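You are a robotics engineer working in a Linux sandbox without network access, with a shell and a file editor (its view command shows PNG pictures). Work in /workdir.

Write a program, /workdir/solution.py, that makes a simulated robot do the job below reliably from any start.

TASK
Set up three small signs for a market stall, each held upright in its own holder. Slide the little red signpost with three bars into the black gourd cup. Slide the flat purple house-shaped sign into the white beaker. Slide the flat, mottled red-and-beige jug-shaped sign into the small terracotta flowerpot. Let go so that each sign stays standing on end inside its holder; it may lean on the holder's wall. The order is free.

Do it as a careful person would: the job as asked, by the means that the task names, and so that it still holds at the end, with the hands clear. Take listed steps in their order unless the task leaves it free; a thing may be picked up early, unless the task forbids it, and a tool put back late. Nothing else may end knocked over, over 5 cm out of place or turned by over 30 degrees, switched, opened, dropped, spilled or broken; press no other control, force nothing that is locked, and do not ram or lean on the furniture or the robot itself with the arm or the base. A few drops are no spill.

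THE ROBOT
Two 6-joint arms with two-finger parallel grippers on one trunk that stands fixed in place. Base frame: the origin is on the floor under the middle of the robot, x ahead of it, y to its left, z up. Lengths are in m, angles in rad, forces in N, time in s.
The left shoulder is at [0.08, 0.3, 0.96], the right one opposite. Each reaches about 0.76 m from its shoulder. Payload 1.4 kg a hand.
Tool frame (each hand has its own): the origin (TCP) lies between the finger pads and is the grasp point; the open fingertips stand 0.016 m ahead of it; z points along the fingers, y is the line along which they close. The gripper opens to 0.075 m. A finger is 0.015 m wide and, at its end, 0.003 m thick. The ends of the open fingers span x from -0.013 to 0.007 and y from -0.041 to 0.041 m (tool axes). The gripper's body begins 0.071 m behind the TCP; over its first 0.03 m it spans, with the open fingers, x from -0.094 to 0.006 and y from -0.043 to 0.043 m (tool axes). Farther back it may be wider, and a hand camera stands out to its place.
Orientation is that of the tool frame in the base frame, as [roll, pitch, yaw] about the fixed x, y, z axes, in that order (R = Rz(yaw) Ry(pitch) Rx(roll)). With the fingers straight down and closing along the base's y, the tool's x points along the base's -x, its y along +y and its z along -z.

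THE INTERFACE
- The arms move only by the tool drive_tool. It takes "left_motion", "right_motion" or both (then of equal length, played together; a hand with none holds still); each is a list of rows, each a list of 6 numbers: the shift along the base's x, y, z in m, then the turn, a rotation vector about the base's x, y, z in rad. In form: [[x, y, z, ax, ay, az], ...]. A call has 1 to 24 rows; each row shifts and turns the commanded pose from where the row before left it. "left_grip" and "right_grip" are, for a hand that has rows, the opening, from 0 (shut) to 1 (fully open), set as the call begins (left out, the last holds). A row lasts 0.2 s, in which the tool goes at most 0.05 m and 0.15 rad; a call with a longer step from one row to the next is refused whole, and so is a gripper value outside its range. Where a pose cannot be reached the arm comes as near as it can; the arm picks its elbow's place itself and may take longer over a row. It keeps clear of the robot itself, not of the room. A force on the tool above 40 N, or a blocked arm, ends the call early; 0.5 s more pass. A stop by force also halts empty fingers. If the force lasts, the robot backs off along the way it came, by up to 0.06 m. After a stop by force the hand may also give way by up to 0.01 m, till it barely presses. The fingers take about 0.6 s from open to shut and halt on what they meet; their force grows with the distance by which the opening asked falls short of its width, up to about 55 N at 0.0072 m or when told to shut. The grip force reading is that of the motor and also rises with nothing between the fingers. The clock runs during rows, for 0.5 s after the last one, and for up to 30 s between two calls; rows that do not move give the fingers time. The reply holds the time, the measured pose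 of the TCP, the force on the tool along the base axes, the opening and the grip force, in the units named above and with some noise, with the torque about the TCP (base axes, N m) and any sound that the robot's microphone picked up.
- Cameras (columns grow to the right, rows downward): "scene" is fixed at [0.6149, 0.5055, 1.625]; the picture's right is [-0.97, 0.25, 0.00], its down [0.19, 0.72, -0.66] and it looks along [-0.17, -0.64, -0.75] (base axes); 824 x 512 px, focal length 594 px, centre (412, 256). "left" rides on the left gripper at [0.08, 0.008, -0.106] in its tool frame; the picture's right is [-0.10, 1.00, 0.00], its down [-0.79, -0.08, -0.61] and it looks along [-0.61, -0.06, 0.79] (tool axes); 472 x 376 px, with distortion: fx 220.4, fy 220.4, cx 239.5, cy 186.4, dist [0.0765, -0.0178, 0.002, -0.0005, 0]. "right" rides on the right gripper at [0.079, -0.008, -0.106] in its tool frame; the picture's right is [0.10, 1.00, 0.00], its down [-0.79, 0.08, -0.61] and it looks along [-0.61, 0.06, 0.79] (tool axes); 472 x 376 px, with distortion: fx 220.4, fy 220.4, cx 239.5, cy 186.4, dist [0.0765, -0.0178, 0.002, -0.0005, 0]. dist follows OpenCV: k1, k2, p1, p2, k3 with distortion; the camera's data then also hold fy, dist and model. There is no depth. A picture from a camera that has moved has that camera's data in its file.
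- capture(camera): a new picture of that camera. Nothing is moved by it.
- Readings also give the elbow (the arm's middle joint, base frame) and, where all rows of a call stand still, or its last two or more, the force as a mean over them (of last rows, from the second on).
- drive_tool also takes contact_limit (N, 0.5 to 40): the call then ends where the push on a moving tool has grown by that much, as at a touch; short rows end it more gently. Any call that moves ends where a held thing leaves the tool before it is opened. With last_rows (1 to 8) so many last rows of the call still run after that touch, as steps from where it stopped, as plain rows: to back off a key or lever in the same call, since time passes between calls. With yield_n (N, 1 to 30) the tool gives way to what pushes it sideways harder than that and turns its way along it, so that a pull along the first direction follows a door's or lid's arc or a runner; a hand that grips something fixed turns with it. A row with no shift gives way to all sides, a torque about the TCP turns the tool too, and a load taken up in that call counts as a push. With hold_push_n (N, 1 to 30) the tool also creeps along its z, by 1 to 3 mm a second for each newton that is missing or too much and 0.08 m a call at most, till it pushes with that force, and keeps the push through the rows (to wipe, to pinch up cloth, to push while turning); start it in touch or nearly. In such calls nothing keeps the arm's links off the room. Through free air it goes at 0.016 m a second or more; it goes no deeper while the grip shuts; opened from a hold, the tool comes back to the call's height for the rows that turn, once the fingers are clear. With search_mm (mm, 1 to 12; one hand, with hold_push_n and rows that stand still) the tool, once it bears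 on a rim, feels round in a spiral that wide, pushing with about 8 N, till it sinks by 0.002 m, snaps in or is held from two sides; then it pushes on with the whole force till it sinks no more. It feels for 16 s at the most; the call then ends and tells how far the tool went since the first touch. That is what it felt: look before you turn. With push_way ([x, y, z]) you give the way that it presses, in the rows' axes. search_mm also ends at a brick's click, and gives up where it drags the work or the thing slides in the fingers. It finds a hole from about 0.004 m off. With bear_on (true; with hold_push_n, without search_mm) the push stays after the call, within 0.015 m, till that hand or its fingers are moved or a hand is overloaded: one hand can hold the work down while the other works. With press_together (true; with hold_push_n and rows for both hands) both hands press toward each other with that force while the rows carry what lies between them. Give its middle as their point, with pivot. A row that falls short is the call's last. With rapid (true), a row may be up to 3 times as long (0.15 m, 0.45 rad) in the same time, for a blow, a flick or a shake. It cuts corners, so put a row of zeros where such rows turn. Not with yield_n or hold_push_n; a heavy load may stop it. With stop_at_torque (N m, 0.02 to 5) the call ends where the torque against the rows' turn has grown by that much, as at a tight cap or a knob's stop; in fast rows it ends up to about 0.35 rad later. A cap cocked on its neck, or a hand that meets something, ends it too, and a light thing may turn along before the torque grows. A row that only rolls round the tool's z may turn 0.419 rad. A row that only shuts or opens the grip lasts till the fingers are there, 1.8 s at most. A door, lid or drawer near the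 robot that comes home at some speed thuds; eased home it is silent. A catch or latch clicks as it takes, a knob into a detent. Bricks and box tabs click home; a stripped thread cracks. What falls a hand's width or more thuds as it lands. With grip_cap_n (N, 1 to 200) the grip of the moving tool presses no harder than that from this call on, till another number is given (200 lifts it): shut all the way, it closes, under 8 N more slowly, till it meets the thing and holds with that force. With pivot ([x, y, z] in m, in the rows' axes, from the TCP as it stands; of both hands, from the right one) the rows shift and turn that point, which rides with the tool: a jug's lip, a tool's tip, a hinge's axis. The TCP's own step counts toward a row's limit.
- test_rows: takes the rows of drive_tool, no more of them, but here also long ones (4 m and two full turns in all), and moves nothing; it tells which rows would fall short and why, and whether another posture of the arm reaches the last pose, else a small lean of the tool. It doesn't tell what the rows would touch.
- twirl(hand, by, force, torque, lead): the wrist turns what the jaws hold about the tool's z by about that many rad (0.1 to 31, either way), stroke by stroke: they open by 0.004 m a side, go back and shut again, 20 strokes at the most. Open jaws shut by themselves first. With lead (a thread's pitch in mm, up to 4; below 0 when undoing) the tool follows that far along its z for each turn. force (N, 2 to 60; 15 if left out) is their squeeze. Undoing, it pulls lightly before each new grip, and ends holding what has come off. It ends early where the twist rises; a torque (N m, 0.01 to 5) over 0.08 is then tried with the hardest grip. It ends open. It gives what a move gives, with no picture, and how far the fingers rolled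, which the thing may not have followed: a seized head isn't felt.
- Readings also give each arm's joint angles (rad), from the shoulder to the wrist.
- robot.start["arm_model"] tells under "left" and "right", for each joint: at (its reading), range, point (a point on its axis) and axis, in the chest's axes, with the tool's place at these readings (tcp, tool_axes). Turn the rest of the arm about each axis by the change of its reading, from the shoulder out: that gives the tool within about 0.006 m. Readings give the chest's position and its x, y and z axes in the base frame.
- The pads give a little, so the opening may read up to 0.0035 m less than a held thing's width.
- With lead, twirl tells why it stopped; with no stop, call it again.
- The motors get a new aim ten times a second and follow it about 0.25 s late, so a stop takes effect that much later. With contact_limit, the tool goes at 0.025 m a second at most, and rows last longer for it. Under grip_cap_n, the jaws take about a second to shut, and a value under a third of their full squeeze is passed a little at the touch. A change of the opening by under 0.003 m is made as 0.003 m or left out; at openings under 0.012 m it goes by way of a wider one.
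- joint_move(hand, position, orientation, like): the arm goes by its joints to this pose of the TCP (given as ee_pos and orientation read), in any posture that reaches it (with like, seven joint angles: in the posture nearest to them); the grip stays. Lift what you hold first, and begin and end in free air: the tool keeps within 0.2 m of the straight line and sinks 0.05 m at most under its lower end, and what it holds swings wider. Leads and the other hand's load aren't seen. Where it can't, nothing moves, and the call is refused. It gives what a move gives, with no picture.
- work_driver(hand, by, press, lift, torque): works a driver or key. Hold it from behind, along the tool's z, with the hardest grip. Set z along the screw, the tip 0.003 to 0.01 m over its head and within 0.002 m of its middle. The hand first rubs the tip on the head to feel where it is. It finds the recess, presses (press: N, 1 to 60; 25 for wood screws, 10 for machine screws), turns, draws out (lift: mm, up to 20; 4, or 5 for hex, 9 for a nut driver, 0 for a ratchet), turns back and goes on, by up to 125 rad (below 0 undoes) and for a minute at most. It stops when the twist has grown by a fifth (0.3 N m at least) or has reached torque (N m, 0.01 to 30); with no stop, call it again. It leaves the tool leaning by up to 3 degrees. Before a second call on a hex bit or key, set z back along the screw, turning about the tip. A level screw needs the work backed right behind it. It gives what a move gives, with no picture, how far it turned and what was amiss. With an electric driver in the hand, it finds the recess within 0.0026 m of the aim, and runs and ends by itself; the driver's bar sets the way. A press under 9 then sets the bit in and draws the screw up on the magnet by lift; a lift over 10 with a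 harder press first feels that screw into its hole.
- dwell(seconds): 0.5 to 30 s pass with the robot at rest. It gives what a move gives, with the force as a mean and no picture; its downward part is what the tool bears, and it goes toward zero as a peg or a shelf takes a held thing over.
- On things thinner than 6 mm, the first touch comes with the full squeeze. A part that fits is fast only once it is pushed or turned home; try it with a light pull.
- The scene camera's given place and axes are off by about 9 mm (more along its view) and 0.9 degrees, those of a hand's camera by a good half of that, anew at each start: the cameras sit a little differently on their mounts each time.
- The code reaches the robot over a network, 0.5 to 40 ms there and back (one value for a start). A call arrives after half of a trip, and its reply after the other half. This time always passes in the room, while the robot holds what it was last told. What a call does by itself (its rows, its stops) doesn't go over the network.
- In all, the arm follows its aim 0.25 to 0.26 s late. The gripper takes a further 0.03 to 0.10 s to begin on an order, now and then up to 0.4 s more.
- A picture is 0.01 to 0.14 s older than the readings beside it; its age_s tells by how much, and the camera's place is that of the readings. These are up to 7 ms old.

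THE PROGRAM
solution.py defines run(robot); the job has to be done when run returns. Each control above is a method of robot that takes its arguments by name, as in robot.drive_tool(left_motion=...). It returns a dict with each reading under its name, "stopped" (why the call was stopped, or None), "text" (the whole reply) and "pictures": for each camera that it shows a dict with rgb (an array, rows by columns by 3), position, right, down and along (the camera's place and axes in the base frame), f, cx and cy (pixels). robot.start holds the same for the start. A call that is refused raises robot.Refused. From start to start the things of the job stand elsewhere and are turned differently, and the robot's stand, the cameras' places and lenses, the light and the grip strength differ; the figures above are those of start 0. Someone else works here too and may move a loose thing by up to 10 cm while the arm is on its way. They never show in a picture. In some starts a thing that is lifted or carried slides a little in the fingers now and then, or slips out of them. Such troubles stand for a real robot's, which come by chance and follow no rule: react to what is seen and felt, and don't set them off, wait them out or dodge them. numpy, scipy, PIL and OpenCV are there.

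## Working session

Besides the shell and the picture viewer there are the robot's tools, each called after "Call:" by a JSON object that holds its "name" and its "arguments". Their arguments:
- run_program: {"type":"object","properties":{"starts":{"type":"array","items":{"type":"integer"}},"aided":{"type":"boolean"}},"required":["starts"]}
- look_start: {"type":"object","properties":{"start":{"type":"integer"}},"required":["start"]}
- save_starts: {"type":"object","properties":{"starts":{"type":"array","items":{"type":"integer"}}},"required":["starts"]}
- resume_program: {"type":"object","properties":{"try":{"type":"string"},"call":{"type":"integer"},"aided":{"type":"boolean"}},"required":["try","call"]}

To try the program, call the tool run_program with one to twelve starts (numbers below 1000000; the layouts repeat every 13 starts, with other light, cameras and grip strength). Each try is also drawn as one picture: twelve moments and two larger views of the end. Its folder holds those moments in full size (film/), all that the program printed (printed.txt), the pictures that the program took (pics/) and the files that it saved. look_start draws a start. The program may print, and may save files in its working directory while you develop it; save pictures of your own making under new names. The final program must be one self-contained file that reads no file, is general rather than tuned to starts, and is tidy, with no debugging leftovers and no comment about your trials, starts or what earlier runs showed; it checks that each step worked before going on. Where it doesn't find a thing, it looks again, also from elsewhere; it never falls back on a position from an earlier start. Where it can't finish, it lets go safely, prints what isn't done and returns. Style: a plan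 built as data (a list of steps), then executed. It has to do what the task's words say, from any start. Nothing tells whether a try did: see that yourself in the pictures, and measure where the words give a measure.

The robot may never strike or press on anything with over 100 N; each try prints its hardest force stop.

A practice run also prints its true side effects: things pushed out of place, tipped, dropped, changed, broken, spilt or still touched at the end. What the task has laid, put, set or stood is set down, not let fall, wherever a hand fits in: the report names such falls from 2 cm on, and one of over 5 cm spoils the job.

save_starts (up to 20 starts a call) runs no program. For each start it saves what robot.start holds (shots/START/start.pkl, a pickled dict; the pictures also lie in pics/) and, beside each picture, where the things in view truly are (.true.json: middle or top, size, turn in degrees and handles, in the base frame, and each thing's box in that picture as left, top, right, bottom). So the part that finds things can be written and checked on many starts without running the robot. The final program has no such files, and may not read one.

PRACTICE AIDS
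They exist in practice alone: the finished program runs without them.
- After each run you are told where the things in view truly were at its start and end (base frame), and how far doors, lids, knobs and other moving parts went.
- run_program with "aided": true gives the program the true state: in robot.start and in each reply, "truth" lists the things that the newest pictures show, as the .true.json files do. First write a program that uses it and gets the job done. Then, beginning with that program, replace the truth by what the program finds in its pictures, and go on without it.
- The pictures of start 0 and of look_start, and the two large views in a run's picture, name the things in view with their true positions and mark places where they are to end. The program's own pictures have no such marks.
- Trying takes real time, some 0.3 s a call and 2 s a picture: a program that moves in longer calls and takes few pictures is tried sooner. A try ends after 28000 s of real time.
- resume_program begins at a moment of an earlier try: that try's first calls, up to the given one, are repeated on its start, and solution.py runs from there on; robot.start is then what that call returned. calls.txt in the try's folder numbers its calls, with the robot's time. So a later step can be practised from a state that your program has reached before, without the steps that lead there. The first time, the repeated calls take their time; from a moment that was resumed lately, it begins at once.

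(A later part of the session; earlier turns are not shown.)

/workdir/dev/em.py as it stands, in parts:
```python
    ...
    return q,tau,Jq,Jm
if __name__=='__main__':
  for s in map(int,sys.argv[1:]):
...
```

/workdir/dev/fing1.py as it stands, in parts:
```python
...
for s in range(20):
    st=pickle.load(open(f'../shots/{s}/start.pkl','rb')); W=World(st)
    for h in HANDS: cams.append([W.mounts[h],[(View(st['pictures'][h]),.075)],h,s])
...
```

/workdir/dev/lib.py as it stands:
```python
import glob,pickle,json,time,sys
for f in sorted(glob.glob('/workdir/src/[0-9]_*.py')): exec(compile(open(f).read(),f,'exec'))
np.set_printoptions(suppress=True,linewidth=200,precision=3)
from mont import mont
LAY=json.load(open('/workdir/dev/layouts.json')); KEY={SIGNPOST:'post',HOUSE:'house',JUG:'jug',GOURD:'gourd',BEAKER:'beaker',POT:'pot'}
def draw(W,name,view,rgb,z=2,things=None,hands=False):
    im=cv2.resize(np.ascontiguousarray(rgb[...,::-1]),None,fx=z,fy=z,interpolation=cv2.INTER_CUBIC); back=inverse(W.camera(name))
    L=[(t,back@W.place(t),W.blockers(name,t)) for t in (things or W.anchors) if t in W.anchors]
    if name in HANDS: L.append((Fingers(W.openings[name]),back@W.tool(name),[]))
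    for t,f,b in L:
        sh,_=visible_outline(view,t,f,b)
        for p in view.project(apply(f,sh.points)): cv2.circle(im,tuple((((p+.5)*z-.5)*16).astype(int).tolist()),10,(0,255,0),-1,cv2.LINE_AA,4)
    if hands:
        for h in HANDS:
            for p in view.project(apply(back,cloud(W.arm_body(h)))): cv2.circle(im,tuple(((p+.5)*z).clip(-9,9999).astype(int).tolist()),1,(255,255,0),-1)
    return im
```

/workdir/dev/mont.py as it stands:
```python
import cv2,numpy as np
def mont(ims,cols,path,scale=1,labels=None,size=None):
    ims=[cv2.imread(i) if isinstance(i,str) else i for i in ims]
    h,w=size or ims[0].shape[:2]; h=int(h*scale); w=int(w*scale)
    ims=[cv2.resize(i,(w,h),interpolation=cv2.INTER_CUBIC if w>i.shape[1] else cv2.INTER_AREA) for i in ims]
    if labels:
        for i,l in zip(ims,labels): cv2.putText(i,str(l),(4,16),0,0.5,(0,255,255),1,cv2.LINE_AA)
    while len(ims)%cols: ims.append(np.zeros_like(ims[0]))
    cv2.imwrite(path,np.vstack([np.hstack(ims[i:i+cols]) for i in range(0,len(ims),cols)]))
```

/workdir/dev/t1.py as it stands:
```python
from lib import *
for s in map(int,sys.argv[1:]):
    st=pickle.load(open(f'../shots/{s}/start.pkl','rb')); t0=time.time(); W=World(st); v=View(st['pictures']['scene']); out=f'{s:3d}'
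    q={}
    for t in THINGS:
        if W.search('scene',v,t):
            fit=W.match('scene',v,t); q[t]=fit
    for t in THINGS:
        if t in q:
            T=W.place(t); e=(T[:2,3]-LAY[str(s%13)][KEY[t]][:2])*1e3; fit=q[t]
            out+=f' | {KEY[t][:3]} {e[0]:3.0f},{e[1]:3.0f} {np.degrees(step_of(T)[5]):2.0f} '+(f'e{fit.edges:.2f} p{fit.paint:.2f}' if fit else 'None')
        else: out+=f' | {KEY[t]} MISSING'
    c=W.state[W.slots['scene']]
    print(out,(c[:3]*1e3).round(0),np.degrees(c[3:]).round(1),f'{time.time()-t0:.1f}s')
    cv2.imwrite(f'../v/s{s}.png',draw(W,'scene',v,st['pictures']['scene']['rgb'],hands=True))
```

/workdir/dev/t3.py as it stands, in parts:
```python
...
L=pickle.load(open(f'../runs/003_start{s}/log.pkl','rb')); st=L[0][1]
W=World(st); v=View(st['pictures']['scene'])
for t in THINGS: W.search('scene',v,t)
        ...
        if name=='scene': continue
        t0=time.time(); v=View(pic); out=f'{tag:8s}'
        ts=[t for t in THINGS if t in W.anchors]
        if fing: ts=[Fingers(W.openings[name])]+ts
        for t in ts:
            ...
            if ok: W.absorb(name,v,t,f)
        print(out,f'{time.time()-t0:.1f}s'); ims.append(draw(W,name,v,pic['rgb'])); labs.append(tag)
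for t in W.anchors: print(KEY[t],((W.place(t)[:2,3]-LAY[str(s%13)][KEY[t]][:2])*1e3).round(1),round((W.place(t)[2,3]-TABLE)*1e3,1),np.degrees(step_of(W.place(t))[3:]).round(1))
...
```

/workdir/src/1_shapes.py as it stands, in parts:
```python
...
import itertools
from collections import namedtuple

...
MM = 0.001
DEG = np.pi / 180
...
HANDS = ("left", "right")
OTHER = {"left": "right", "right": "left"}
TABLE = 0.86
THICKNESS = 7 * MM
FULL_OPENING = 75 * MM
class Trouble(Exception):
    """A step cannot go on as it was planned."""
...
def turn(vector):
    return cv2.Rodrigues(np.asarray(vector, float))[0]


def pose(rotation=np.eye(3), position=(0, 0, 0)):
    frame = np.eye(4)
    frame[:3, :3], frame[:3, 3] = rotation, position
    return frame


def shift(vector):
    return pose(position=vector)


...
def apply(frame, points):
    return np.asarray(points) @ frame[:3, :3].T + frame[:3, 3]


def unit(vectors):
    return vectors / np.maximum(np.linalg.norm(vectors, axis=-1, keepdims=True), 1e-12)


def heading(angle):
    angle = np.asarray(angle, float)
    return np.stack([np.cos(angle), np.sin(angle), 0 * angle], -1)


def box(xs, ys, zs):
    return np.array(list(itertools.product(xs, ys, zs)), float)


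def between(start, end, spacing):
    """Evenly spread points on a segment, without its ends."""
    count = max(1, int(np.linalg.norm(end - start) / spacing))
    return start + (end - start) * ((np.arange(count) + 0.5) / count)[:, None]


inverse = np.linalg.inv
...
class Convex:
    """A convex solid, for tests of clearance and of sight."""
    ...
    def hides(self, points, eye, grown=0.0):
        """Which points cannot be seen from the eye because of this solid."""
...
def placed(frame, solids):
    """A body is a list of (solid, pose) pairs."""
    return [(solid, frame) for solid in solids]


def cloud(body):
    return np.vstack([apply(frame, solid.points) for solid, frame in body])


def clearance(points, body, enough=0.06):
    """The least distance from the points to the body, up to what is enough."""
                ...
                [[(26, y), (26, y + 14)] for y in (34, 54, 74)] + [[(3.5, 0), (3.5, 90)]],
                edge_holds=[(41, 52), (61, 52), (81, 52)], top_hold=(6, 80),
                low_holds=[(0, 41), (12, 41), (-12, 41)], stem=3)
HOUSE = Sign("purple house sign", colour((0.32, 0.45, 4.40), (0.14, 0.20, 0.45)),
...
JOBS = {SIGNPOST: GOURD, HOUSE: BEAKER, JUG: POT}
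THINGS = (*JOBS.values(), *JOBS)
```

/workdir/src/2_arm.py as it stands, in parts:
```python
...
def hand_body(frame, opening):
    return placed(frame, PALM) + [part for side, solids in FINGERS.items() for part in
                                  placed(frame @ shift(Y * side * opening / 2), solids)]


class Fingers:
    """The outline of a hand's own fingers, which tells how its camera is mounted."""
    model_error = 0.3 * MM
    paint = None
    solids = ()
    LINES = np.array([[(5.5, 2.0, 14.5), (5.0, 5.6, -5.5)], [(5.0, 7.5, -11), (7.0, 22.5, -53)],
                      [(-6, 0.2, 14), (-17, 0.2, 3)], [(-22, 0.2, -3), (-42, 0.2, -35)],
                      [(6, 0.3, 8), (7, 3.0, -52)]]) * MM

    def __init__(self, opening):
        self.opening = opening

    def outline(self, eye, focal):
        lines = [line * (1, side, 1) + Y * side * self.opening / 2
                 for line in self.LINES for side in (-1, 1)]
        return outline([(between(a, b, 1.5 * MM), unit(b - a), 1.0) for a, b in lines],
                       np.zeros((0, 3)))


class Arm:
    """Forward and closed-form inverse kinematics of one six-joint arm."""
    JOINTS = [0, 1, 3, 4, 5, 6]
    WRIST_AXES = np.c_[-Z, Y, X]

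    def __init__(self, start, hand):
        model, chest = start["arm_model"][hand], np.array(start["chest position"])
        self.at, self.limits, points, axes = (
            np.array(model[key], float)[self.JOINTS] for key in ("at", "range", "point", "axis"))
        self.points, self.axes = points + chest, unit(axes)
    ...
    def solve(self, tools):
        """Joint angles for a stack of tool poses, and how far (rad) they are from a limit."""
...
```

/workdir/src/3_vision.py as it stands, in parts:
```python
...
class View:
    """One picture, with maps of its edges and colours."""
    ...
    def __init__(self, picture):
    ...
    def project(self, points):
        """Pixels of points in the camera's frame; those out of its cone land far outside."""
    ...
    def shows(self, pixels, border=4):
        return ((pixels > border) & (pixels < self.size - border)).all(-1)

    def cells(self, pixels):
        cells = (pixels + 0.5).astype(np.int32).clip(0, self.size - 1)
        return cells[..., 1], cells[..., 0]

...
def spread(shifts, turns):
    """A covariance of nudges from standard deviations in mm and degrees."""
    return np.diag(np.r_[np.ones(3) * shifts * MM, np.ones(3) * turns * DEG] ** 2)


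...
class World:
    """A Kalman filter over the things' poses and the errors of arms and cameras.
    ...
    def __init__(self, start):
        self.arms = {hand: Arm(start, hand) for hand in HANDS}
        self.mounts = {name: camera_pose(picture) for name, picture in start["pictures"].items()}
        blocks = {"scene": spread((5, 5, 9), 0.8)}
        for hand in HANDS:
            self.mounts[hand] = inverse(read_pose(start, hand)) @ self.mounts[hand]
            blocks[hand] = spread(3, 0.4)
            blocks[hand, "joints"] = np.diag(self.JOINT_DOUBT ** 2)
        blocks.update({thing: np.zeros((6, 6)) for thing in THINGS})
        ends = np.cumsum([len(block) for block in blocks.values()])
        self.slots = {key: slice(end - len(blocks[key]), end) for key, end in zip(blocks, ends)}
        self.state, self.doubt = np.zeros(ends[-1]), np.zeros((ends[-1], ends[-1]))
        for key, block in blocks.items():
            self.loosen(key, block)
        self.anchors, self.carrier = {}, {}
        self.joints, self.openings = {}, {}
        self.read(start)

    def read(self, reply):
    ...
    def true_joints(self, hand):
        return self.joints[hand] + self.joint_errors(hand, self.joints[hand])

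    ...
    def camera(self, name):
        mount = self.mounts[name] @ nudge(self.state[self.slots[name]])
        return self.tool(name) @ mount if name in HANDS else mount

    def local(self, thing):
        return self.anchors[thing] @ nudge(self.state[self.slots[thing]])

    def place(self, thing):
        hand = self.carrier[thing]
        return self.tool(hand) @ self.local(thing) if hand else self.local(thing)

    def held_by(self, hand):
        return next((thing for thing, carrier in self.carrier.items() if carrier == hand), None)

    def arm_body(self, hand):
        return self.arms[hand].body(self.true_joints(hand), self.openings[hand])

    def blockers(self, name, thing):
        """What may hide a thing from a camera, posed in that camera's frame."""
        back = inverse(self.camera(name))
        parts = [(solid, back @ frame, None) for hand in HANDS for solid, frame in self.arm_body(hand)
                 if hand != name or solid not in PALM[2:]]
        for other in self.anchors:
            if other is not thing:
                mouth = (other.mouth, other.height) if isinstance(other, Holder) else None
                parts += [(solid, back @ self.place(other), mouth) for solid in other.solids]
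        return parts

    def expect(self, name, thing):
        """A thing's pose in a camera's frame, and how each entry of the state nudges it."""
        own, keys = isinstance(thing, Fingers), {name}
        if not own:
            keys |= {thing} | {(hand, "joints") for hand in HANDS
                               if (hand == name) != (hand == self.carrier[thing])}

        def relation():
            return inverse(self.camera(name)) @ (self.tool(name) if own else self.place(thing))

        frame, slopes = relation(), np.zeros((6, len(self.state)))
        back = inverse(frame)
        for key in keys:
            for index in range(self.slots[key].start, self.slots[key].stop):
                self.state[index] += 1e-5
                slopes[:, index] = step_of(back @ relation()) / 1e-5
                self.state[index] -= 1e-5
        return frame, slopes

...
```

```bash
cd /workdir; python3 - <<'E'
p='src/2_arm.py'; s=open(p).read()
a=s.index('    LINES = '); b=s.index('    def __init__(self, opening)')
s=s[:a]+'''    LINES = np.array([[(6.4, 1.3, 14.5), (6.6, 4.5, -3.5)], [(6.8, 5.1, -11), (7.1, 20.7, -49)],
                      [(-4.6, -0.7, 13.9), (-15, -0.6, 2.8)], [(-20.2, -0.4, -3.1), (-45.9, 0.9, -34.7)],
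                      [(6.2, -1.4, 8), (6.6, 2.1, -52)]]) * MM

'''+s[b:]
s=s.replace('''    def __init__(self, opening):
        self.opening = opening

    def outline(self, eye, focal):
        lines = [line * (1, side, 1) + Y * side * self.opening / 2''','''    def outline(self, eye, focal):
        lines = [line * (1, side, 1) + Y * side * FULL_OPENING / 2''')
s=s.replace("The outline of a hand's own fingers,","The outline of a hand's own open fingers,")
s=s.replace('''class Arm:
''','''OPEN_FINGERS = Fingers()


class Arm:
''')
open(p,'w').write(s)
p='src/3_vision.py'; s=open(p).read()
s=s.replace('spread((5, 5, 9), 0.8)','spread((5.5, 5.5, 10), 0.8)').replace('spread(3, 0.4)','spread((3, 3, 5.5), 0.5)')
s=s.replace("isinstance(thing, Fingers)","thing is OPEN_FINGERS")
s=s.replace('''        self.joints, self.openings = {}, {}
''','''        self.joints, self.openings = {}, {}
        self.casts = {name: np.zeros((1, 3)) for name in self.mounts}
''')
s=s.replace('''    def blockers(self, name, thing):''','''    def view(self, name, picture):
        """Prepares a picture, with the camera's colour cast, as the table shows it, taken out."""
        view = View(picture)
        spots = box(np.arange(0.44, 0.66, 0.015), np.arange(-0.35, 0.35, 0.015), [TABLE])
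        pixels = view.project(apply(inverse(self.camera(name)), spots))
        casts = view.hues[view.cells(pixels[view.shows(pixels)])] - WOOD.mean
        self.casts[name] = np.vstack([self.casts[name], casts[(np.abs(casts) < 3 * WOOD.spread).all(1)]])
        view.hues -= np.median(self.casts[name], axis=0) * (1, 1, 0.5)
        return view

    def blockers(self, name, thing):''')
open(p,'w').write(s)
E
cd dev; sed -i 's/Fingers(W.openings\[name\])/OPEN_FINGERS/' lib.py; sed -i "s/v=View(st\['pictures'\]\['scene'\])/v=W.view('scene',st['pictures']['scene'])/" t1.py t3.py; sed -i 's/v=View(pic)/v=W.view(name,pic)/; s/if fing: ts=\[Fingers(W.openings\[name\])\]+ts/if fing and W.openings[name]>.07: ts=[OPEN_FINGERS]+ts/' t3.py
python3 t1.py $(seq 0 19) | grep -o 'p0...\|MISS' | sort | head -8 | tr '\n' ' '; for s in 2 5 6; do python3 t3.py $s f > /tmp/o$s; grep -c '!' /tmp/o$s; grep '!' /tmp/o$s; tail -18 /tmp/o$s | grep -v '\[\[\| \[ *-\?[0-9]\..*\..*\..*\..*\..*\..*\]$'; done; head -16 /tmp/o2
```

```text
MISS MISS p0.46 p0.58 p0.64 p0.65 p0.68 p0.68 0
0
beaker [11.1  7.5] 0.0 [-0. -0.  0.]
house [10.2  5.7] 3.6 [-0.  -0.2  1. ]
0
left0    | fin  5.1 e0.70 p1.00 | gou 15.7 e0.85 p0.54 | bea 12.7 e0.90 p0.78 | pot 12.4 e0.81 p0.81 | pos  2.4 e0.69 p0.96 | hou 17.5 e0.99 p0.95 | jug  2.3 e0.86 p0.84 0.9s
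left1    | gou  8.4 e0.89 p0.56 | bea -               | pot  5.2 e0.89 p0.79 | pos  1.3 e0.83 p0.95 | hou 22.3 e0.96 p0.95 | jug  4.3 e0.95 p0.86 0.6s
left2    | fin  0.5 e0.78 p1.00 | gou  1.7 e0.90 p0.76 | bea 12.7 e0.81 p0.74 | pot  1.8 e0.87 p0.42 | pos  7.0 e0.86 p0.97 | hou  9.5 e0.97 p0.95 | jug  0.7 e0.92 p0.87 0.7s
left3    | gou  6.1 e0.87 p0.68 | bea 10.2 e0.78 p0.73 | pot  3.5 e0.84 p0.77 | pos -               | hou -               | jug -               0.5s
left4    | fin  0.3 e0.77 p1.00 | gou  4.6 e0.89 p0.68 | bea 11.6 e0.91 p0.74 | pot  1.7 e0.98 p0.35 | pos  4.0 e0.81 p0.97 | hou  7.7 e0.94 p0.95 | jug  1.1 e0.99 p0.85 0.7s
left5    | gou  1.0 e0.88 p0.65 | bea 11.5 e0.90 p0.81 | pot  4.7 e0.79 p0.78 | pos  8.0 e0.80 p0.96 | hou  9.3 e0.99 p0.95 | jug  0.2 e0.79 p0.86 0.6s
left6    | fin  0.4 e0.88 p1.00 | gou  0.9 e0.90 p0.56 | bea  9.4 e0.79 p0.80 | pot  3.8 e0.80 p0.77 | pos  7.9 e0.77 p0.96 | hou  7.9 e0.99 p0.95 | jug  3.2 e0.88 p0.85 0.7s
left7    | gou  4.0 e0.83 p0.73 | bea 11.5 e0.84 p0.72 | pot  6.1 e0.83 p0.77 | pos  6.2 e0.85 p0.96 | hou -               | jug  1.6 e0.88 p0.86 0.6s
left8    | fin  0.2 e0.93 p1.00 | gou  9.4 e0.88 p0.74 | bea  9.5 e0.92 p0.73 | pot  0.7 e0.90 p0.67 | pos  1.2 e0.81 p0.96 | hou 14.9 e0.93 p0.95 | jug  2.0 e0.85 p0.87 0.6s
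left9    | gou 15.3 e0.75 p0.65 | bea  6.3 e0.84 p0.73 | pot -               | pos  2.6 e0.82 p0.96 | hou 11.3 e0.93 p0.95 | jug  0.7 e0.87 p0.86 0.6s
left10   | fin  0.3 e0.92 p1.00 | gou  5.1 e0.94 p0.75 | bea  5.0 e0.89 p0.77 | pot  1.0 e0.86 p0.72 | pos  0.6 e0.79 p0.96 | hou  8.9 e0.93 p0.95 | jug  1.0 e0.85 p0.86 0.6s
left11   | gou  2.3 e0.84 p0.77 | bea  7.4 e0.84 p0.72 | pot  1.3 e0.86 p0.67 | pos -               | hou 12.9 e0.98 p0.95 | jug -               0.6s
left12   | fin  0.3 e0.87 p1.00 | gou  1.1 e0.81 p0.70 | bea  2.8 e0.86 p0.69 | pot  1.9 e0.92 p0.67 | pos  1.4 e0.85 p0.96 | hou -               | jug  2.6 e0.85 p0.86 0.6s
left13   | gou  5.2 e0.84 p0.77 | bea -               | pot  2.2 e0.92 p0.67 | pos -               | hou -               | jug -               0.4s
right0   | fin  7.2 e0.95 p1.00 | gou  4.8 e0.99 p0.71 | bea  8.0 e0.93 p0.65 | pot  6.6 e0.97 p0.80 | pos 18.7 e0.90 p0.94 | hou  2.6 e1.00 p0.93 | jug  2.9 e0.93 p0.87 1.1s
right1   | gou  4.6 e0.96 p0.74 | bea  1.7 e1.00 p0.94 | pot  6.6 e1.00 p0.82 | pos  2.7 e0.90 p0.91 | hou -               | jug  4.0 e0.95 p0.86 0.6s
```

```bash
cd /workdir; cat > src/4_plan.py <<'E'

# ---------------------------------------------------------------- the plan

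# A hold is the tool's pose in the sign's frame, with the width that the pads pinch.
Hold = namedtuple("Hold", "frame width")
Pick = namedtuple("Pick", "sign hand hold")
Pass = namedtuple("Pass", "sign hand hold meeting")
Insert = namedtuple("Insert", "sign hand yaw")

STANDOFF = 45 * MM
LIFT = 55 * MM
HEADROOM = 25 * MM
PAD_RIM = np.vstack([between(a, b, MM) for a, b in itertools.pairwise(
    np.array([(6, 0, -7), (6, 0, 16), (-3, 0, 16), (-19, 0, 2)]) * MM)])
PAD_MIDDLE = 9 * MM * Z
SIGHT = unit(np.array([-0.23, 0, 1]))


def loose(width):
    """The opening with which the fingers come to a sign and leave it."""
    return min(max(width + 12 * MM, 26 * MM), FULL_OPENING)


def back(distance):
    return shift(-Z * distance)


def edge_holds(sign):
    """Holds on a lying sign with the fingertips on the table, grouped by place and side."""
    for (spot, width), side in itertools.product(sign.edge_holds, (-1, 1)):
        group = []
        for tilt in np.arange(-40, 41, 8) * DEG:
            rotation = turn(X * tilt) @ np.c_[side * Y, side * X, -Z]
            _, along, height = (PAD_RIM @ rotation.T).T
            middle = along[height < height.min() + 4 * MM].mean()
            group.append(Hold(pose(rotation, spot - (0, middle, height.min() + THICKNESS / 2)), width))
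        yield group


def face_holds(spot, angle):
    """The hold whose fingers point at this angle in the sign's plane, and its mirror image."""
    frame = pose(np.c_[np.cross(-Z, heading(angle)), -Z, heading(angle)], spot) @ shift(-PAD_MIDDLE)
    return [Hold(mirror @ frame, THICKNESS) for mirror in (np.eye(4), pose(turn(Y * np.pi)))]


def upright(sign, foot, yaw):
    rotation = turn(Z * yaw) @ np.c_[X, Z, -Y]
    return pose(rotation, foot - rotation @ sign.foot)


def mutual_gap(one, other):
    return min(clearance(cloud(one), other), clearance(cloud(other), one))


def hidden_share(points, eye, body):
    hidden = np.zeros(len(points), bool)
    for solid, frame in body:
        hidden |= solid.hides(apply(inverse(frame), points), apply(inverse(frame), eye))
    return hidden.mean()


def shortfall(value, wanted):
    return np.maximum(0, 1 - value / wanted) ** 2


class Planner:
    """Finds holds, meeting places, viewpoints and free paths.

    The hands keep to the strip of table on which signs and holders stand, and high
    above the wares behind and beside it.
    """

    def __init__(self, world):
        self.world = world
        self.random = np.random.default_rng(0)
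        signs = [world.place(sign)[:3, 3] for sign in JOBS if sign in world.anchors]
        self.row = np.median(signs, axis=0) if signs else np.array([0.45, 0, TABLE])
        near = self.row[0]
        self.room = placed(np.eye(4), [Convex(corners, 1.0) for corners in (
            box((-0.3, 0.17), (-0.5, 0.5), (0, 0.91)),
            box((-0.06, 0.06), (-0.06, 0.06), (0, 2)),
            box((near + 0.17, 2), (-1, 1), (0, TABLE + 0.05)),
            box((near + 0.31, 2), (-1, 1), (0, 2)),
            box((near + 0.12, 2), (0.48, 1), (0, 1.2)),
            box((near + 0.15, 2), (-0.36, -1), (0, TABLE + 0.08)),
            box((0.3, 2), (0.62, 1), (0, 1.1)),
            box((0.3, 2), (-0.6, -1), (0, 1.1)))])
        self.parked = {hand: arm.solve(pose(
            turn(Z * -np.sign(arm.points[0, 1]) * 15 * DEG) @ turn(Y * 150 * DEG),
            (0.31, 1.1 * arm.points[0, 1], 1.08)))[0][0] for hand, arm in world.arms.items()}
        count = 8000
        self.meetings = np.tile(np.eye(4), (count, 1, 1))
        self.meetings[:, :3, :3] = Rotation.random(count, random_state=0).as_matrix()
        self.meetings[:, :3, 3] = self.random.uniform(
            (near - 0.07, -0.14, TABLE + 0.09), (near + 0.03, 0.14, TABLE + 0.22), (count, 3))

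    # ---- clearance

    def obstacles(self, *without):
        world = self.world
        return self.room + [part for thing in world.anchors for part in placed(world.place(thing), thing.solids)
                            if thing not in without and not world.carrier[thing]]

    def gap(self, hand, joints, opening, obstacles, load=np.zeros((0, 3)), table=0.0):
        """How near an arm and its load (points in the tool frame) come to anything."""
        body = self.world.arms[hand].body(joints, opening)
        points = np.vstack([cloud(body[1:]), apply(body[3][1], load)])
        own = clearance(cloud(body[3:]), body[:2]) + 0.03
        return min(clearance(points, obstacles), points[:, 2].min() - TABLE + table, own)

    def path(self, hand, goal):
        """Joint waypoints that lead an arm, with what it holds, clear of everything to a goal."""
        world, arm = self.world, self.world.arms[hand]
        start, sign, other = world.true_joints(hand), world.held_by(hand), OTHER[hand]
        load = apply(world.local(sign), sign.points) if sign else np.zeros((0, 3))
        obstacles = self.obstacles() + world.arm_body(other)
        if world.held_by(other):
            obstacles += placed(world.place(world.held_by(other)), world.held_by(other).solids)

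        def gap(joints):
            return self.gap(hand, joints, world.openings[hand], obstacles, load)

        ends = [(joints, gap(joints) - 4 * MM) for joints in (start, goal)]

        def free(a, b):
            points = between(a, b, 0.07)
            return all(gap(joints) > min(0.025, *(least + 0.03 * np.abs(joints - end).max()
                                                  for end, least in ends))
                       for joints in self.random.permutation(points))

        def raised(joints, height):
            above, slack = arm.solve(shift(Z * height) @ arm.tool(joints))
            return above[0] if slack[0] > 0.05 else joints

        vias = (start + goal) / 2 + self.random.normal(0, 0.45, (400, 6))
        vias = vias[arm.solve(np.array([arm.tool(via) for via in vias]))[1] > 0.1]
        vias = vias[(vias > arm.limits[:, 0]).all(1) & (vias < arm.limits[:, 1]).all(1)]
        vias = sorted(vias, key=lambda via: np.linalg.norm(via - start) + np.linalg.norm(via - goal))
        routes = [[]] + [[raised(start, a), raised(goal, b)] for a, b in (
            (0.05, 0), (0, 0.05), (0.05, 0.05), (0.1, 0.1))]
        routes += [[via] for via in vias[:120]]
        routes += [[raised(start, 0.05), via, raised(goal, 0.05)] for via in vias[:120]]
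        for route in routes:
            if all(free(a, b) for a, b in itertools.pairwise([start, *route, goal])):
                return [*route, goal]
        raise Trouble(f"no free path for the {hand} arm")

    # ---- viewpoints

    def viewpoint(self, hand, target, preference, sights=None, in_the_way=()):
        """Joints from which a hand's camera looks at a target.

        The preference gives a cost for azimuth, elevation and distance of the camera.
        """
        eye = self.world.mounts[hand][:3, 3]
        azimuth, elevation, distance, roll = np.array(list(itertools.product(
            np.arange(-180, 180, 15) * DEG, np.arange(20, 70, 12) * DEG,
            (0.21, 0.25, 0.3, 0.36, 0.44), np.arange(-60, 61, 20) * DEG))).T
        level = np.c_[np.cross(Y, SIGHT), Y, SIGHT].T
        rotations = Rotation.from_euler("ZYZ", np.c_[azimuth + np.pi, elevation + np.pi / 2, roll])
        tools = np.tile(np.eye(4), (len(roll), 1, 1))
        tools[:, :3, :3] = rotations.as_matrix() @ level
        tools[:, :3, 3] = target - tools[:, :3, :3] @ eye - distance[:, None] * rotations.apply(Z)
        joints, slack = self.world.arms[hand].solve(tools)
        cost = preference(azimuth, elevation, distance) + shortfall(slack, 0.4) + 0.1 * roll ** 2
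        obstacles = self.obstacles() + list(in_the_way)
        for index in [index for index in np.argsort(cost) if slack[index] > 0.12][:150]:
            if self.gap(hand, joints[index], FULL_OPENING, obstacles) > 0.03 and (
                    sights is None or hidden_share(sights, apply(tools[index], eye), in_the_way) < 0.35):
                return joints[index]
        raise Trouble(f"no viewpoint for the {hand} hand")

    def watchpoint(self, sign, hand, hold, yaw):
        """Joints from which the free hand sees the sign go into its holder, from the side."""
        holder, arm = JOBS[sign], self.world.arms[hand]
        seated, *_, above = self.descent(sign, yaw)
        tools = np.array([seated, above, seated @ hold.frame @ back(STANDOFF) @ inverse(hold.frame)]) @ hold.frame
        in_the_way = [part for joints in arm.solve(tools)[0] for part in arm.body(joints, loose(hold.width))[1:]]
        approach = np.arctan2(tools[0, 1, 2], tools[0, 0, 2])
        mouth = self.world.place(holder)[:3, 3] + Z * holder.height
        return self.viewpoint(
            OTHER[hand], mouth + Z * 0.01,
            lambda azimuth, elevation, distance: (
                np.cos(azimuth - approach) ** 2 + 4 * distance + (elevation - 30 * DEG) ** 2),
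            mouth + holder.mouth * heading(np.arange(16) * np.pi / 8), in_the_way)

    # ---- single steps, each with a cost that is infinite where it cannot be done

    def pick_cost(self, sign, hand, hold, lying=None):
        tool = (self.world.place(sign) if lying is None else lying) @ hold.frame
        joints, slack = self.world.arms[hand].solve(np.array([tool, shift(Z * LIFT) @ tool]))
        if slack.min() < 0.05:
            return np.inf
        obstacles, opening = self.obstacles(sign), loose(hold.width)
        low = apply(tool, cloud(placed(np.eye(4), PALM + FINGERS[1][2:])))[:, 2].min() - TABLE
        gap = min(low - 6 * MM, *(self.gap(hand, each, opening, obstacles, table=0.1)
                                  for each in (*joints, joints.mean(0))))
        if gap < 2 * MM:
            return np.inf
        return (2 * shortfall(slack.min(), 0.3) + 3 * shortfall(gap, 0.014) + 0.6 * (1 + tool[2, 2])
                + 0.3 * np.abs(hold.frame[1, 3]) / sign.length)

    def descent(self, sign, yaw):
        """Poses of a sign on its holder's axis: seated, halfway, and clear above the rim."""
        holder = JOBS[sign]
        return np.array([upright(sign, self.world.place(holder)[:3, 3] + Z * height, yaw)
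                         for height in np.linspace(holder.seat, holder.height + HEADROOM, 3)])

    def insert_cost(self, sign, hand, hold, yaw):
        holder, opening = JOBS[sign], loose(hold.width)
        tools = self.descent(sign, yaw) @ hold.frame
        joints, slack = self.world.arms[hand].solve(np.array([*tools, tools[0] @ back(STANDOFF)]))
        if slack.min() < 0.05:
            return np.inf
        ring = heading(np.arange(64) * np.pi / 32)
        wall = np.vstack([ring * radius + Z * (holder.height - depth) for radius, depth in (
            (holder.radius, 0), *((holder.mouth - 2 * MM, depth) for depth in np.arange(0, 0.06, 0.006)))])
        rim = clearance(apply(self.world.place(holder), wall), hand_body(tools[0], opening))
        if rim < 3 * MM:
            return np.inf
        obstacles = self.obstacles(sign, holder)
        gap = min(self.gap(hand, each, opening, obstacles) for each in joints)
        if gap < 8 * MM:
            return np.inf
        return 2 * shortfall(slack.min(), 0.35) + 2 * shortfall(rim, 0.012) + 2 * shortfall(gap, 0.03)

    def best_insert(self, sign, hand, hold):
        """The cheapest way to turn a sign for its holder that the other hand can watch."""
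        options = sorted((self.insert_cost(sign, hand, hold, yaw), yaw)
                         for yaw in np.arange(24) * 15 * DEG)
        for cost, yaw in options[:4]:
            if cost < np.inf:
                with suppress(Trouble):
                    self.watchpoint(sign, hand, hold, yaw)
                    return cost, Insert(sign, hand, yaw)
        return np.inf, None

    def pass_cost(self, sign, given, taken):
        """How well two hands fit on one sign, as one comes and the other leaves."""
        giver, taker = (hand_body(hold.frame, hold.width) for hold in (given, taken))
        gap = np.inf
        for distance in (0, STANDOFF / 2, STANDOFF):
            gap = min(gap, mutual_gap(giver, hand_body(taken.frame @ back(distance), loose(taken.width))),
                      mutual_gap(taker, hand_body(given.frame @ back(distance), loose(given.width))))
            if gap < 5 * MM:
                return np.inf
        eye = apply(taken.frame @ back(STANDOFF), self.world.mounts["left"][:3, 3] * (1, 0, 1))
        return 3 * shortfall(gap, 0.025) + 2 * hidden_share(sign.points, eye, giver) ** 2

    def best_pass(self, sign, hand, given, taken):
        """The best place in which a hand can take a sign from the other one."""
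        arms, roles = self.world.arms, ((OTHER[hand], given), (hand, taken))
        meetings = self.meetings
        for role, hold in roles:
            meetings = meetings[arms[role].solve(meetings @ hold.frame)[1] > 0.12]
            if not len(meetings):
                return np.inf, None
        solved = [arms[role].solve(meetings @ hold.frame @ back(distance))
                  for role, hold in roles for distance in (0, STANDOFF)]
        slack = np.min([slack for _, slack in solved], axis=0)
        cost = (3 * shortfall(slack, 0.45) + 4 * (meetings[:, 2, 3] - TABLE)
                + 4 * np.abs(meetings[:, 0, 3] - self.row[0]))
        obstacles = self.obstacles(sign)
        for index in [index for index in np.argsort(cost) if slack[index] > 0.12][:40]:
            postures = [(role, joints[index], loose(hold.width))
                        for (role, hold), (joints, _) in zip(np.repeat(np.array(roles, object), 2, 0), solved)]
            if all(self.gap(*posture, obstacles) > 0.022 for posture in postures):
                one, other = (arms[role].body(joints, opening) for role, joints, opening in postures[::2])
                if min(mutual_gap(one[:3], other), mutual_gap(other[:3], one)) > 0.04:
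                    return cost[index], Pass(sign, hand, taken, meetings[index])
        return np.inf, None

    # ---- whole routes

    def beginnings(self, sign):
        """(cost, steps, hand, hold) for each good way of having the sign in a hand."""
        hand = self.world.carrier[sign]
        if hand:
            return [(0, [], hand, Hold(inverse(self.world.local(sign)), self.world.openings[hand]))]
        options = []
        for hand, group in itertools.product(HANDS, edge_holds(sign)):
            options += [(self.pick_cost(sign, hand, hold), [Pick(sign, hand, hold)], hand, hold)
                        for hold in group]
        return sorted((option for option in options if option[0] < np.inf), key=lambda option: option[0])

    def route(self, sign):
        """The steps that bring a sign into its holder, with as few handovers as will do."""
        beginnings = self.beginnings(sign)
        direct = [(cost + extra, steps + [insert]) for cost, steps, hand, hold in beginnings
                  for extra, insert in [self.best_insert(sign, hand, hold)] if insert]
        if direct and min(cost for cost, _ in direct) < 2.5:
            return min(direct, key=lambda option: option[0])[1]
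        tops = [hold for pitch in (30, 40, 50) for hold in face_holds(sign.top_hold, -pitch * DEG)]
        lows = [hold for spot in sign.low_holds for angle in range(-30, 211, 30)
                for hold in face_holds(spot, angle * DEG)]
        endings = [(cost, hand, hold, insert) for hand in HANDS for hold in tops
                   for cost, insert in [self.best_insert(sign, hand, hold)] if insert]
        fits, passes = {}, {}

        def fit(given, taken):
            if (id(given), id(taken)) not in fits:
                fits[id(given), id(taken)] = self.pass_cost(sign, given, taken)
            return fits[id(given), id(taken)]

        def handover(hand, given, taken):
            if (hand, id(given), id(taken)) not in passes:
                passes[hand, id(given), id(taken)] = self.best_pass(sign, hand, given, taken)
            return passes[hand, id(given), id(taken)]

        best_cost, best = min(direct, key=lambda option: option[0], default=(np.inf, None))
        for count, tried in ((1, 14), (2, 6)):
            if best_cost < 2.5 * count + 1.5:
                break
            chains = []
            for cost, steps, picker, hold in [b for b in beginnings if any(
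                    (hand == b[2]) == (count == 2) for _, hand, _, _ in endings)][:tried]:
                for extra, placer, top, insert in endings:
                    if (placer == picker) == (count == 2):
                        for holds in ([(hold, top)] if count == 1 else [(hold, low, top) for low in lows]):
                            total = cost + extra + sum(1.5 + fit(*pair) for pair in itertools.pairwise(holds))
                            chains.append((total, steps, picker, holds, insert))
            for total, steps, hand, holds, insert in sorted(chains, key=lambda chain: chain[0])[:60]:
                for given, taken in itertools.pairwise(holds):
                    hand = OTHER[hand]
                    extra, step = handover(hand, given, taken) if total < best_cost else (np.inf, None)
                    total, steps = total + extra, steps + [step]
                if total < best_cost:
                    best_cost, best = total, steps + [insert]
        return best or []
E
sed -i 's/^from collections import namedtuple/from collections import namedtuple\nfrom contextlib import suppress/' src/1_shapes.py
sed -i 's/edge_holds=\[(41, 52), (61, 52), (81, 52)\], top_hold=(6, 80),/edge_holds=[(41, 52), (61, 52), (81, 52)], top_hold=(0, 79),/; s/low_holds=\[(0, 41), (12, 41), (-12, 41)\]/low_holds=[(0, 41), (12, 41), (-12, 41)]/' src/1_shapes.py
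python3 --version
cat > dev/p1.py <<'E'
from lib import *
def world(s,move=None):
    st=pickle.load(open(f'../shots/{s}/start.pkl','rb')); W=World(st)
    for t in THINGS:
        p=LAY[str(s%13)][KEY[t]]; W.put(t,shift((p[0],p[1],TABLE+(THICKNESS/2 if isinstance(t,Sign) else 0))),spread(1,0.3))
    return W
def show(P,step):
    if isinstance(step,Pick):
        f=step.hold.frame; return f"pick {step.hand[0]} y{(f[1,3]+step.sign.length/2)*1e3:.0f} tilt{np.degrees(np.arcsin(f[1,2])):.0f} cam{f[1,0]:+.0f} c{P.pick_cost(*step):.1f}"
    if isinstance(step,Pass):
        f=step.hold.frame; return f"pass {step.hand[0]} ({f[0,3]*1e3:.0f},{(f[1,3]+step.sign.length/2)*1e3:.0f}) a{np.degrees(np.arctan2(f[1,2],f[0,2])):.0f} at{step.meeting[:3,3].round(2)}"
    return f"ins {step.hand[0]} yaw{np.degrees(step.yaw):.0f}"
if __name__=='__main__':
  for s in map(int,sys.argv[1:]):
    W=world(s); P=Planner(W)
    for sign in JOBS:
        t0=time.time(); r=P.route(sign); print(s,KEY[sign],f'{time.time()-t0:.1f}s',' | '.join(show(P,x) for x in r))
E
cd dev; python3 p1.py 0 1
```

```text
Python 3.13.15
0 post 0.1s 
0 house 0.4s 
0 jug 0.2s pick l y67 tilt-32 cam-1 c0.5 | ins l yaw270
1 post 0.8s pick l y65 tilt-24 cam+1 c0.8 | pass r (-7,85) a-40 at[0.45 0.02 0.96] | ins r yaw45
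1 house 2.9s pick r y45 tilt-8 cam+1 c0.2 | pass l (-5,5) a60 at[ 0.47 -0.03  0.97] | pass r (-6,76) a-50 at[0.41 0.04 1.04] | ins r yaw30
1 jug 0.8s pick l y70 tilt-24 cam-1 c1.9 | ins l yaw225
```

```bash
cd /workdir/dev; python3 p1.py 2 3 4 5 6 7 8 9 10 11 12; cat > p2.py <<'E'
from p1 import *
s=int(sys.argv[1]); W=world(s); P=Planner(W)
for sign in (SIGNPOST,HOUSE):
  for hand in HANDS:
    for g in edge_holds(sign):
        out=[]
        for hold in g:
            tool=W.place(sign)@hold.frame; j,sl=W.arms[hand].solve(np.array([tool,shift(Z*LIFT)@tool]))
            low = apply(tool, cloud(placed(np.eye(4), PALM + FINGERS[1][2:])))[:, 2].min() - TABLE
            gap=P.gap(hand,j[0],loose(hold.width),P.obstacles(sign),table=.1)
            if sl[0]>-.1: out.append(f"t{np.degrees(np.arcsin(hold.frame[1,2])):.0f} s{sl[0]:.2f}/{sl[1]:.2f} low{low*1e3:.0f} g{gap*1e3:.0f}")
        if out: print(KEY[sign],hand,f'y{g[5].frame[1,3]*1e3:.0f} cam{g[5].frame[1,0]:.0f}',' | '.join(out))
E
python3 p2.py 0
```

```text
2 post 2.2s pick r y59 tilt16 cam-1 c0.1 | pass l (-5,33) a60 at[ 0.47 -0.03  0.97] | pass r (-7,85) a-40 at[ 0.46 -0.09  1.04] | ins r yaw45
2 house 2.1s 
2 jug 0.4s pick l y67 tilt-32 cam-1 c0.7 | ins l yaw270
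3 post 0.4s pick r y55 tilt40 cam-1 c0.4 | pass l (-7,85) a-40 at[0.52 0.03 0.96] | ins l yaw0
3 house 1.5s 
3 jug 2.6s pick l y69 tilt-8 cam+1 c0.6 | pass r (5,4) a120 at[ 0.47 -0.13  0.97] | pass l (6,70) a-130 at[0.46 0.12 1.01] | ins l yaw150
4 post 0.9s pick r y35 tilt40 cam-1 c0.2 | pass l (-7,85) a-40 at[0.46 0.09 0.97] | ins l yaw315
4 house 0.6s pick l y35 tilt-32 cam+1 c1.1 | pass r (-8,74) a-30 at[0.42 0.05 0.97] | ins r yaw45
4 jug 0.7s pick l y67 tilt-32 cam-1 c0.2 | ins l yaw240
5 post 0.8s pick r y39 tilt16 cam-1 c0.1 | pass l (-7,85) a-40 at[0.42 0.1  0.96] | ins l yaw330
5 house 2.8s pick r y46 tilt-8 cam-1 c0.4 | pass l (9,5) a60 at[ 0.45 -0.05  0.95] | pass r (-6,76) a-50 at[0.41 0.04 1.04] | ins r yaw15
5 jug 1.0s pick r y9 tilt32 cam-1 c0.4 | pass l (-6,70) a-50 at[0.47 0.03 0.96] | ins l yaw330
6 post 0.5s pick r y35 tilt40 cam-1 c0.3 | pass l (-7,85) a-40 at[0.47 0.12 1.03] | ins l yaw330
6 house 1.8s pick r y42 tilt8 cam+1 c0.1 | pass l (4,5) a120 at[ 0.52 -0.13  0.96] | pass r (7,75) a-140 at[ 0.49 -0.14  1.03] | ins r yaw195
6 jug 0.4s pick l y70 tilt-24 cam-1 c0.2 | ins l yaw270
7 post 0.8s pick l y65 tilt-24 cam+1 c0.7 | pass r (-7,85) a-40 at[0.45 0.02 0.96] | ins r yaw0
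7 house 2.4s pick r y44 tilt0 cam+1 c0.0 | pass l (-0,4) a90 at[0.45 0.08 0.96] | pass r (-8,74) a-30 at[ 0.46 -0.02  1.05] | ins r yaw330
7 jug 0.5s pick l y70 tilt-24 cam-1 c0.2 | ins l yaw270
8 post 0.1s 
8 house 1.2s 
8 jug 2.3s pick l y74 tilt-40 cam+1 c1.1 | pass r (-22,16) a-30 at[ 0.52 -0.02  0.95] | pass l (7,69) a-140 at[ 0.54 -0.14  0.99] | ins l yaw180
9 post 1.4s pick l y43 tilt-16 cam+1 c0.1 | pass r (-7,85) a-40 at[0.4  0.02 0.96] | ins r yaw45
9 house 1.3s pick l y35 tilt-32 cam+1 c0.8 | pass r (-8,74) a-30 at[0.37 0.05 0.97] | ins r yaw60
9 jug 0.6s pick l y67 tilt-32 cam-1 c0.2 | ins l yaw225
10 post 0.9s 
10 house 0.2s 
10 jug 0.8s 
11 post 1.2s pick r y39 tilt16 cam-1 c0.0 | pass l (-7,85) a-40 at[0.37 0.1  0.96] | ins l yaw315
11 house 1.6s pick r y12 tilt24 cam-1 c0.2 | pass l (-8,74) a-30 at[0.41 0.09 0.97] | ins l yaw315
11 jug 0.4s pick l y67 tilt-32 cam-1 c0.2 | ins l yaw270
12 post 0.9s pick l y65 tilt-24 cam+1 c0.5 | pass r (-7,85) a-40 at[0.4  0.02 0.96] | ins r yaw0
12 house 3.0s pick r y44 tilt0 cam-1 c0.0 | pass l (-5,5) a60 at[ 0.4 -0.   1. ] | pass r (-6,76) a-50 at[0.36 0.04 1.04] | ins r yaw330
12 jug 0.4s pick l y67 tilt-32 cam-1 c1.1 | ins l yaw225
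post left y-4 cam-1 t-40 s-0.04/-0.04 low3 g-3 | t-32 s-0.02/-0.15 low20 g3
post left y16 cam-1 t-40 s0.01/0.01 low3 g-3 | t-32 s0.01/-0.01 low20 g8 | t-24 s-0.01/-0.15 low36 g7
post left y36 cam-1 t-40 s0.05/0.05 low3 g-0 | t-32 s0.05/0.05 low20 g13 | t-24 s0.05/-0.15 low36 g15
post left y36 cam1 t-40 s0.02/-0.15 low25 g13
post right y-4 cam-1 t32 s0.07/-0.15 low44 g11 | t40 s0.17/0.02 low25 g14
post right y-4 cam1 t8 s0.00/-0.15 low66 g11 | t16 s0.12/-0.10 low52 g16 | t24 s0.19/0.08 low36 g18 | t32 s0.20/0.16 low20 g13 | t40 s0.21/0.21 low3 g-3
post right y16 cam-1 t32 s0.01/-0.15 low44 g7 | t40 s0.14/-0.04 low25 g8
post right y16 cam1 t16 s0.08/-0.15 low52 g6 | t24 s0.15/0.04 low36 g9 | t32 s0.15/0.14 low20 g9 | t40 s0.16/0.16 low3 g-3
post right y36 cam-1 t40 s0.10/-0.15 low25 g5
post right y36 cam1 t16 s0.01/-0.15 low52 g4 | t24 s0.11/-0.02 low36 g3 | t32 s0.11/0.11 low20 g4 | t40 s0.11/0.11 low3 g5
house right y-26 cam-1 t-8 s-0.04/-0.23 low66 g31 | t0 s0.06/-0.21 low80 g28 | t8 s0.12/-0.19 low79 g14 | t16 s0.16/-0.07 low76 g4 | t24 s0.19/0.01 low62 g-5 | t32 s0.21/0.06 low44 g-4 | t40 s0.22/0.08 low25 g-10
house right y-27 cam1 t-24 s-0.08/-0.33 low62 g18 | t-16 s0.05/-0.28 low76 g7 | t-8 s0.14/-0.19 low79 g-2 | t0 s0.18/-0.05 low80 g-10 | t8 s0.21/0.03 low66 g-17 | t16 s0.23/0.08 low52 g-26 | t24 s0.24/0.12 low36 g-33 | t32 s0.25/0.16 low20 g-33 | t40 s0.25/0.17 low3 g-32
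house right y-12 cam-1 t0 s0.02/-0.21 low80 g28 | t8 s0.09/-0.19 low79 g14 | t16 s0.14/-0.10 low76 g-1 | t24 s0.18/0.01 low62 g-5 | t32 s0.21/0.07 low44 g-10 | t40 s0.23/0.11 low25 g-8
house right y-13 cam1 t-16 s0.02/-0.29 low76 g19 | t-8 s0.12/-0.25 low79 g6 | t0 s0.17/-0.07 low80 g-4 | t8 s0.20/0.02 low66 g-14 | t16 s0.23/0.09 low52 g-27 | t24 s0.25/0.14 low36 g-37 | t32 s0.26/0.18 low20 g-31 | t40 s0.26/0.19 low3 g-31
house right y2 cam-1 t0 s-0.04/-0.20 low80 g25 | t8 s0.06/-0.18 low79 g14 | t16 s0.13/-0.16 low76 g-1 | t24 s0.17/0.00 low62 g-8 | t32 s0.21/0.07 low44 g-10 | t40 s0.23/0.12 low25 g-12
house right y1 cam1 t-16 s-0.03/-0.29 low76 g24 | t-8 s0.10/-0.25 low79 g11 | t0 s0.16/-0.09 low80 g0 | t8 s0.20/0.02 low66 g-14 | t16 s0.23/0.10 low52 g-28 | t24 s0.25/0.15 low36 g-32 | t32 s0.27/0.18 low20 g-30 | t40 s0.27/0.21 low3 g-23
```

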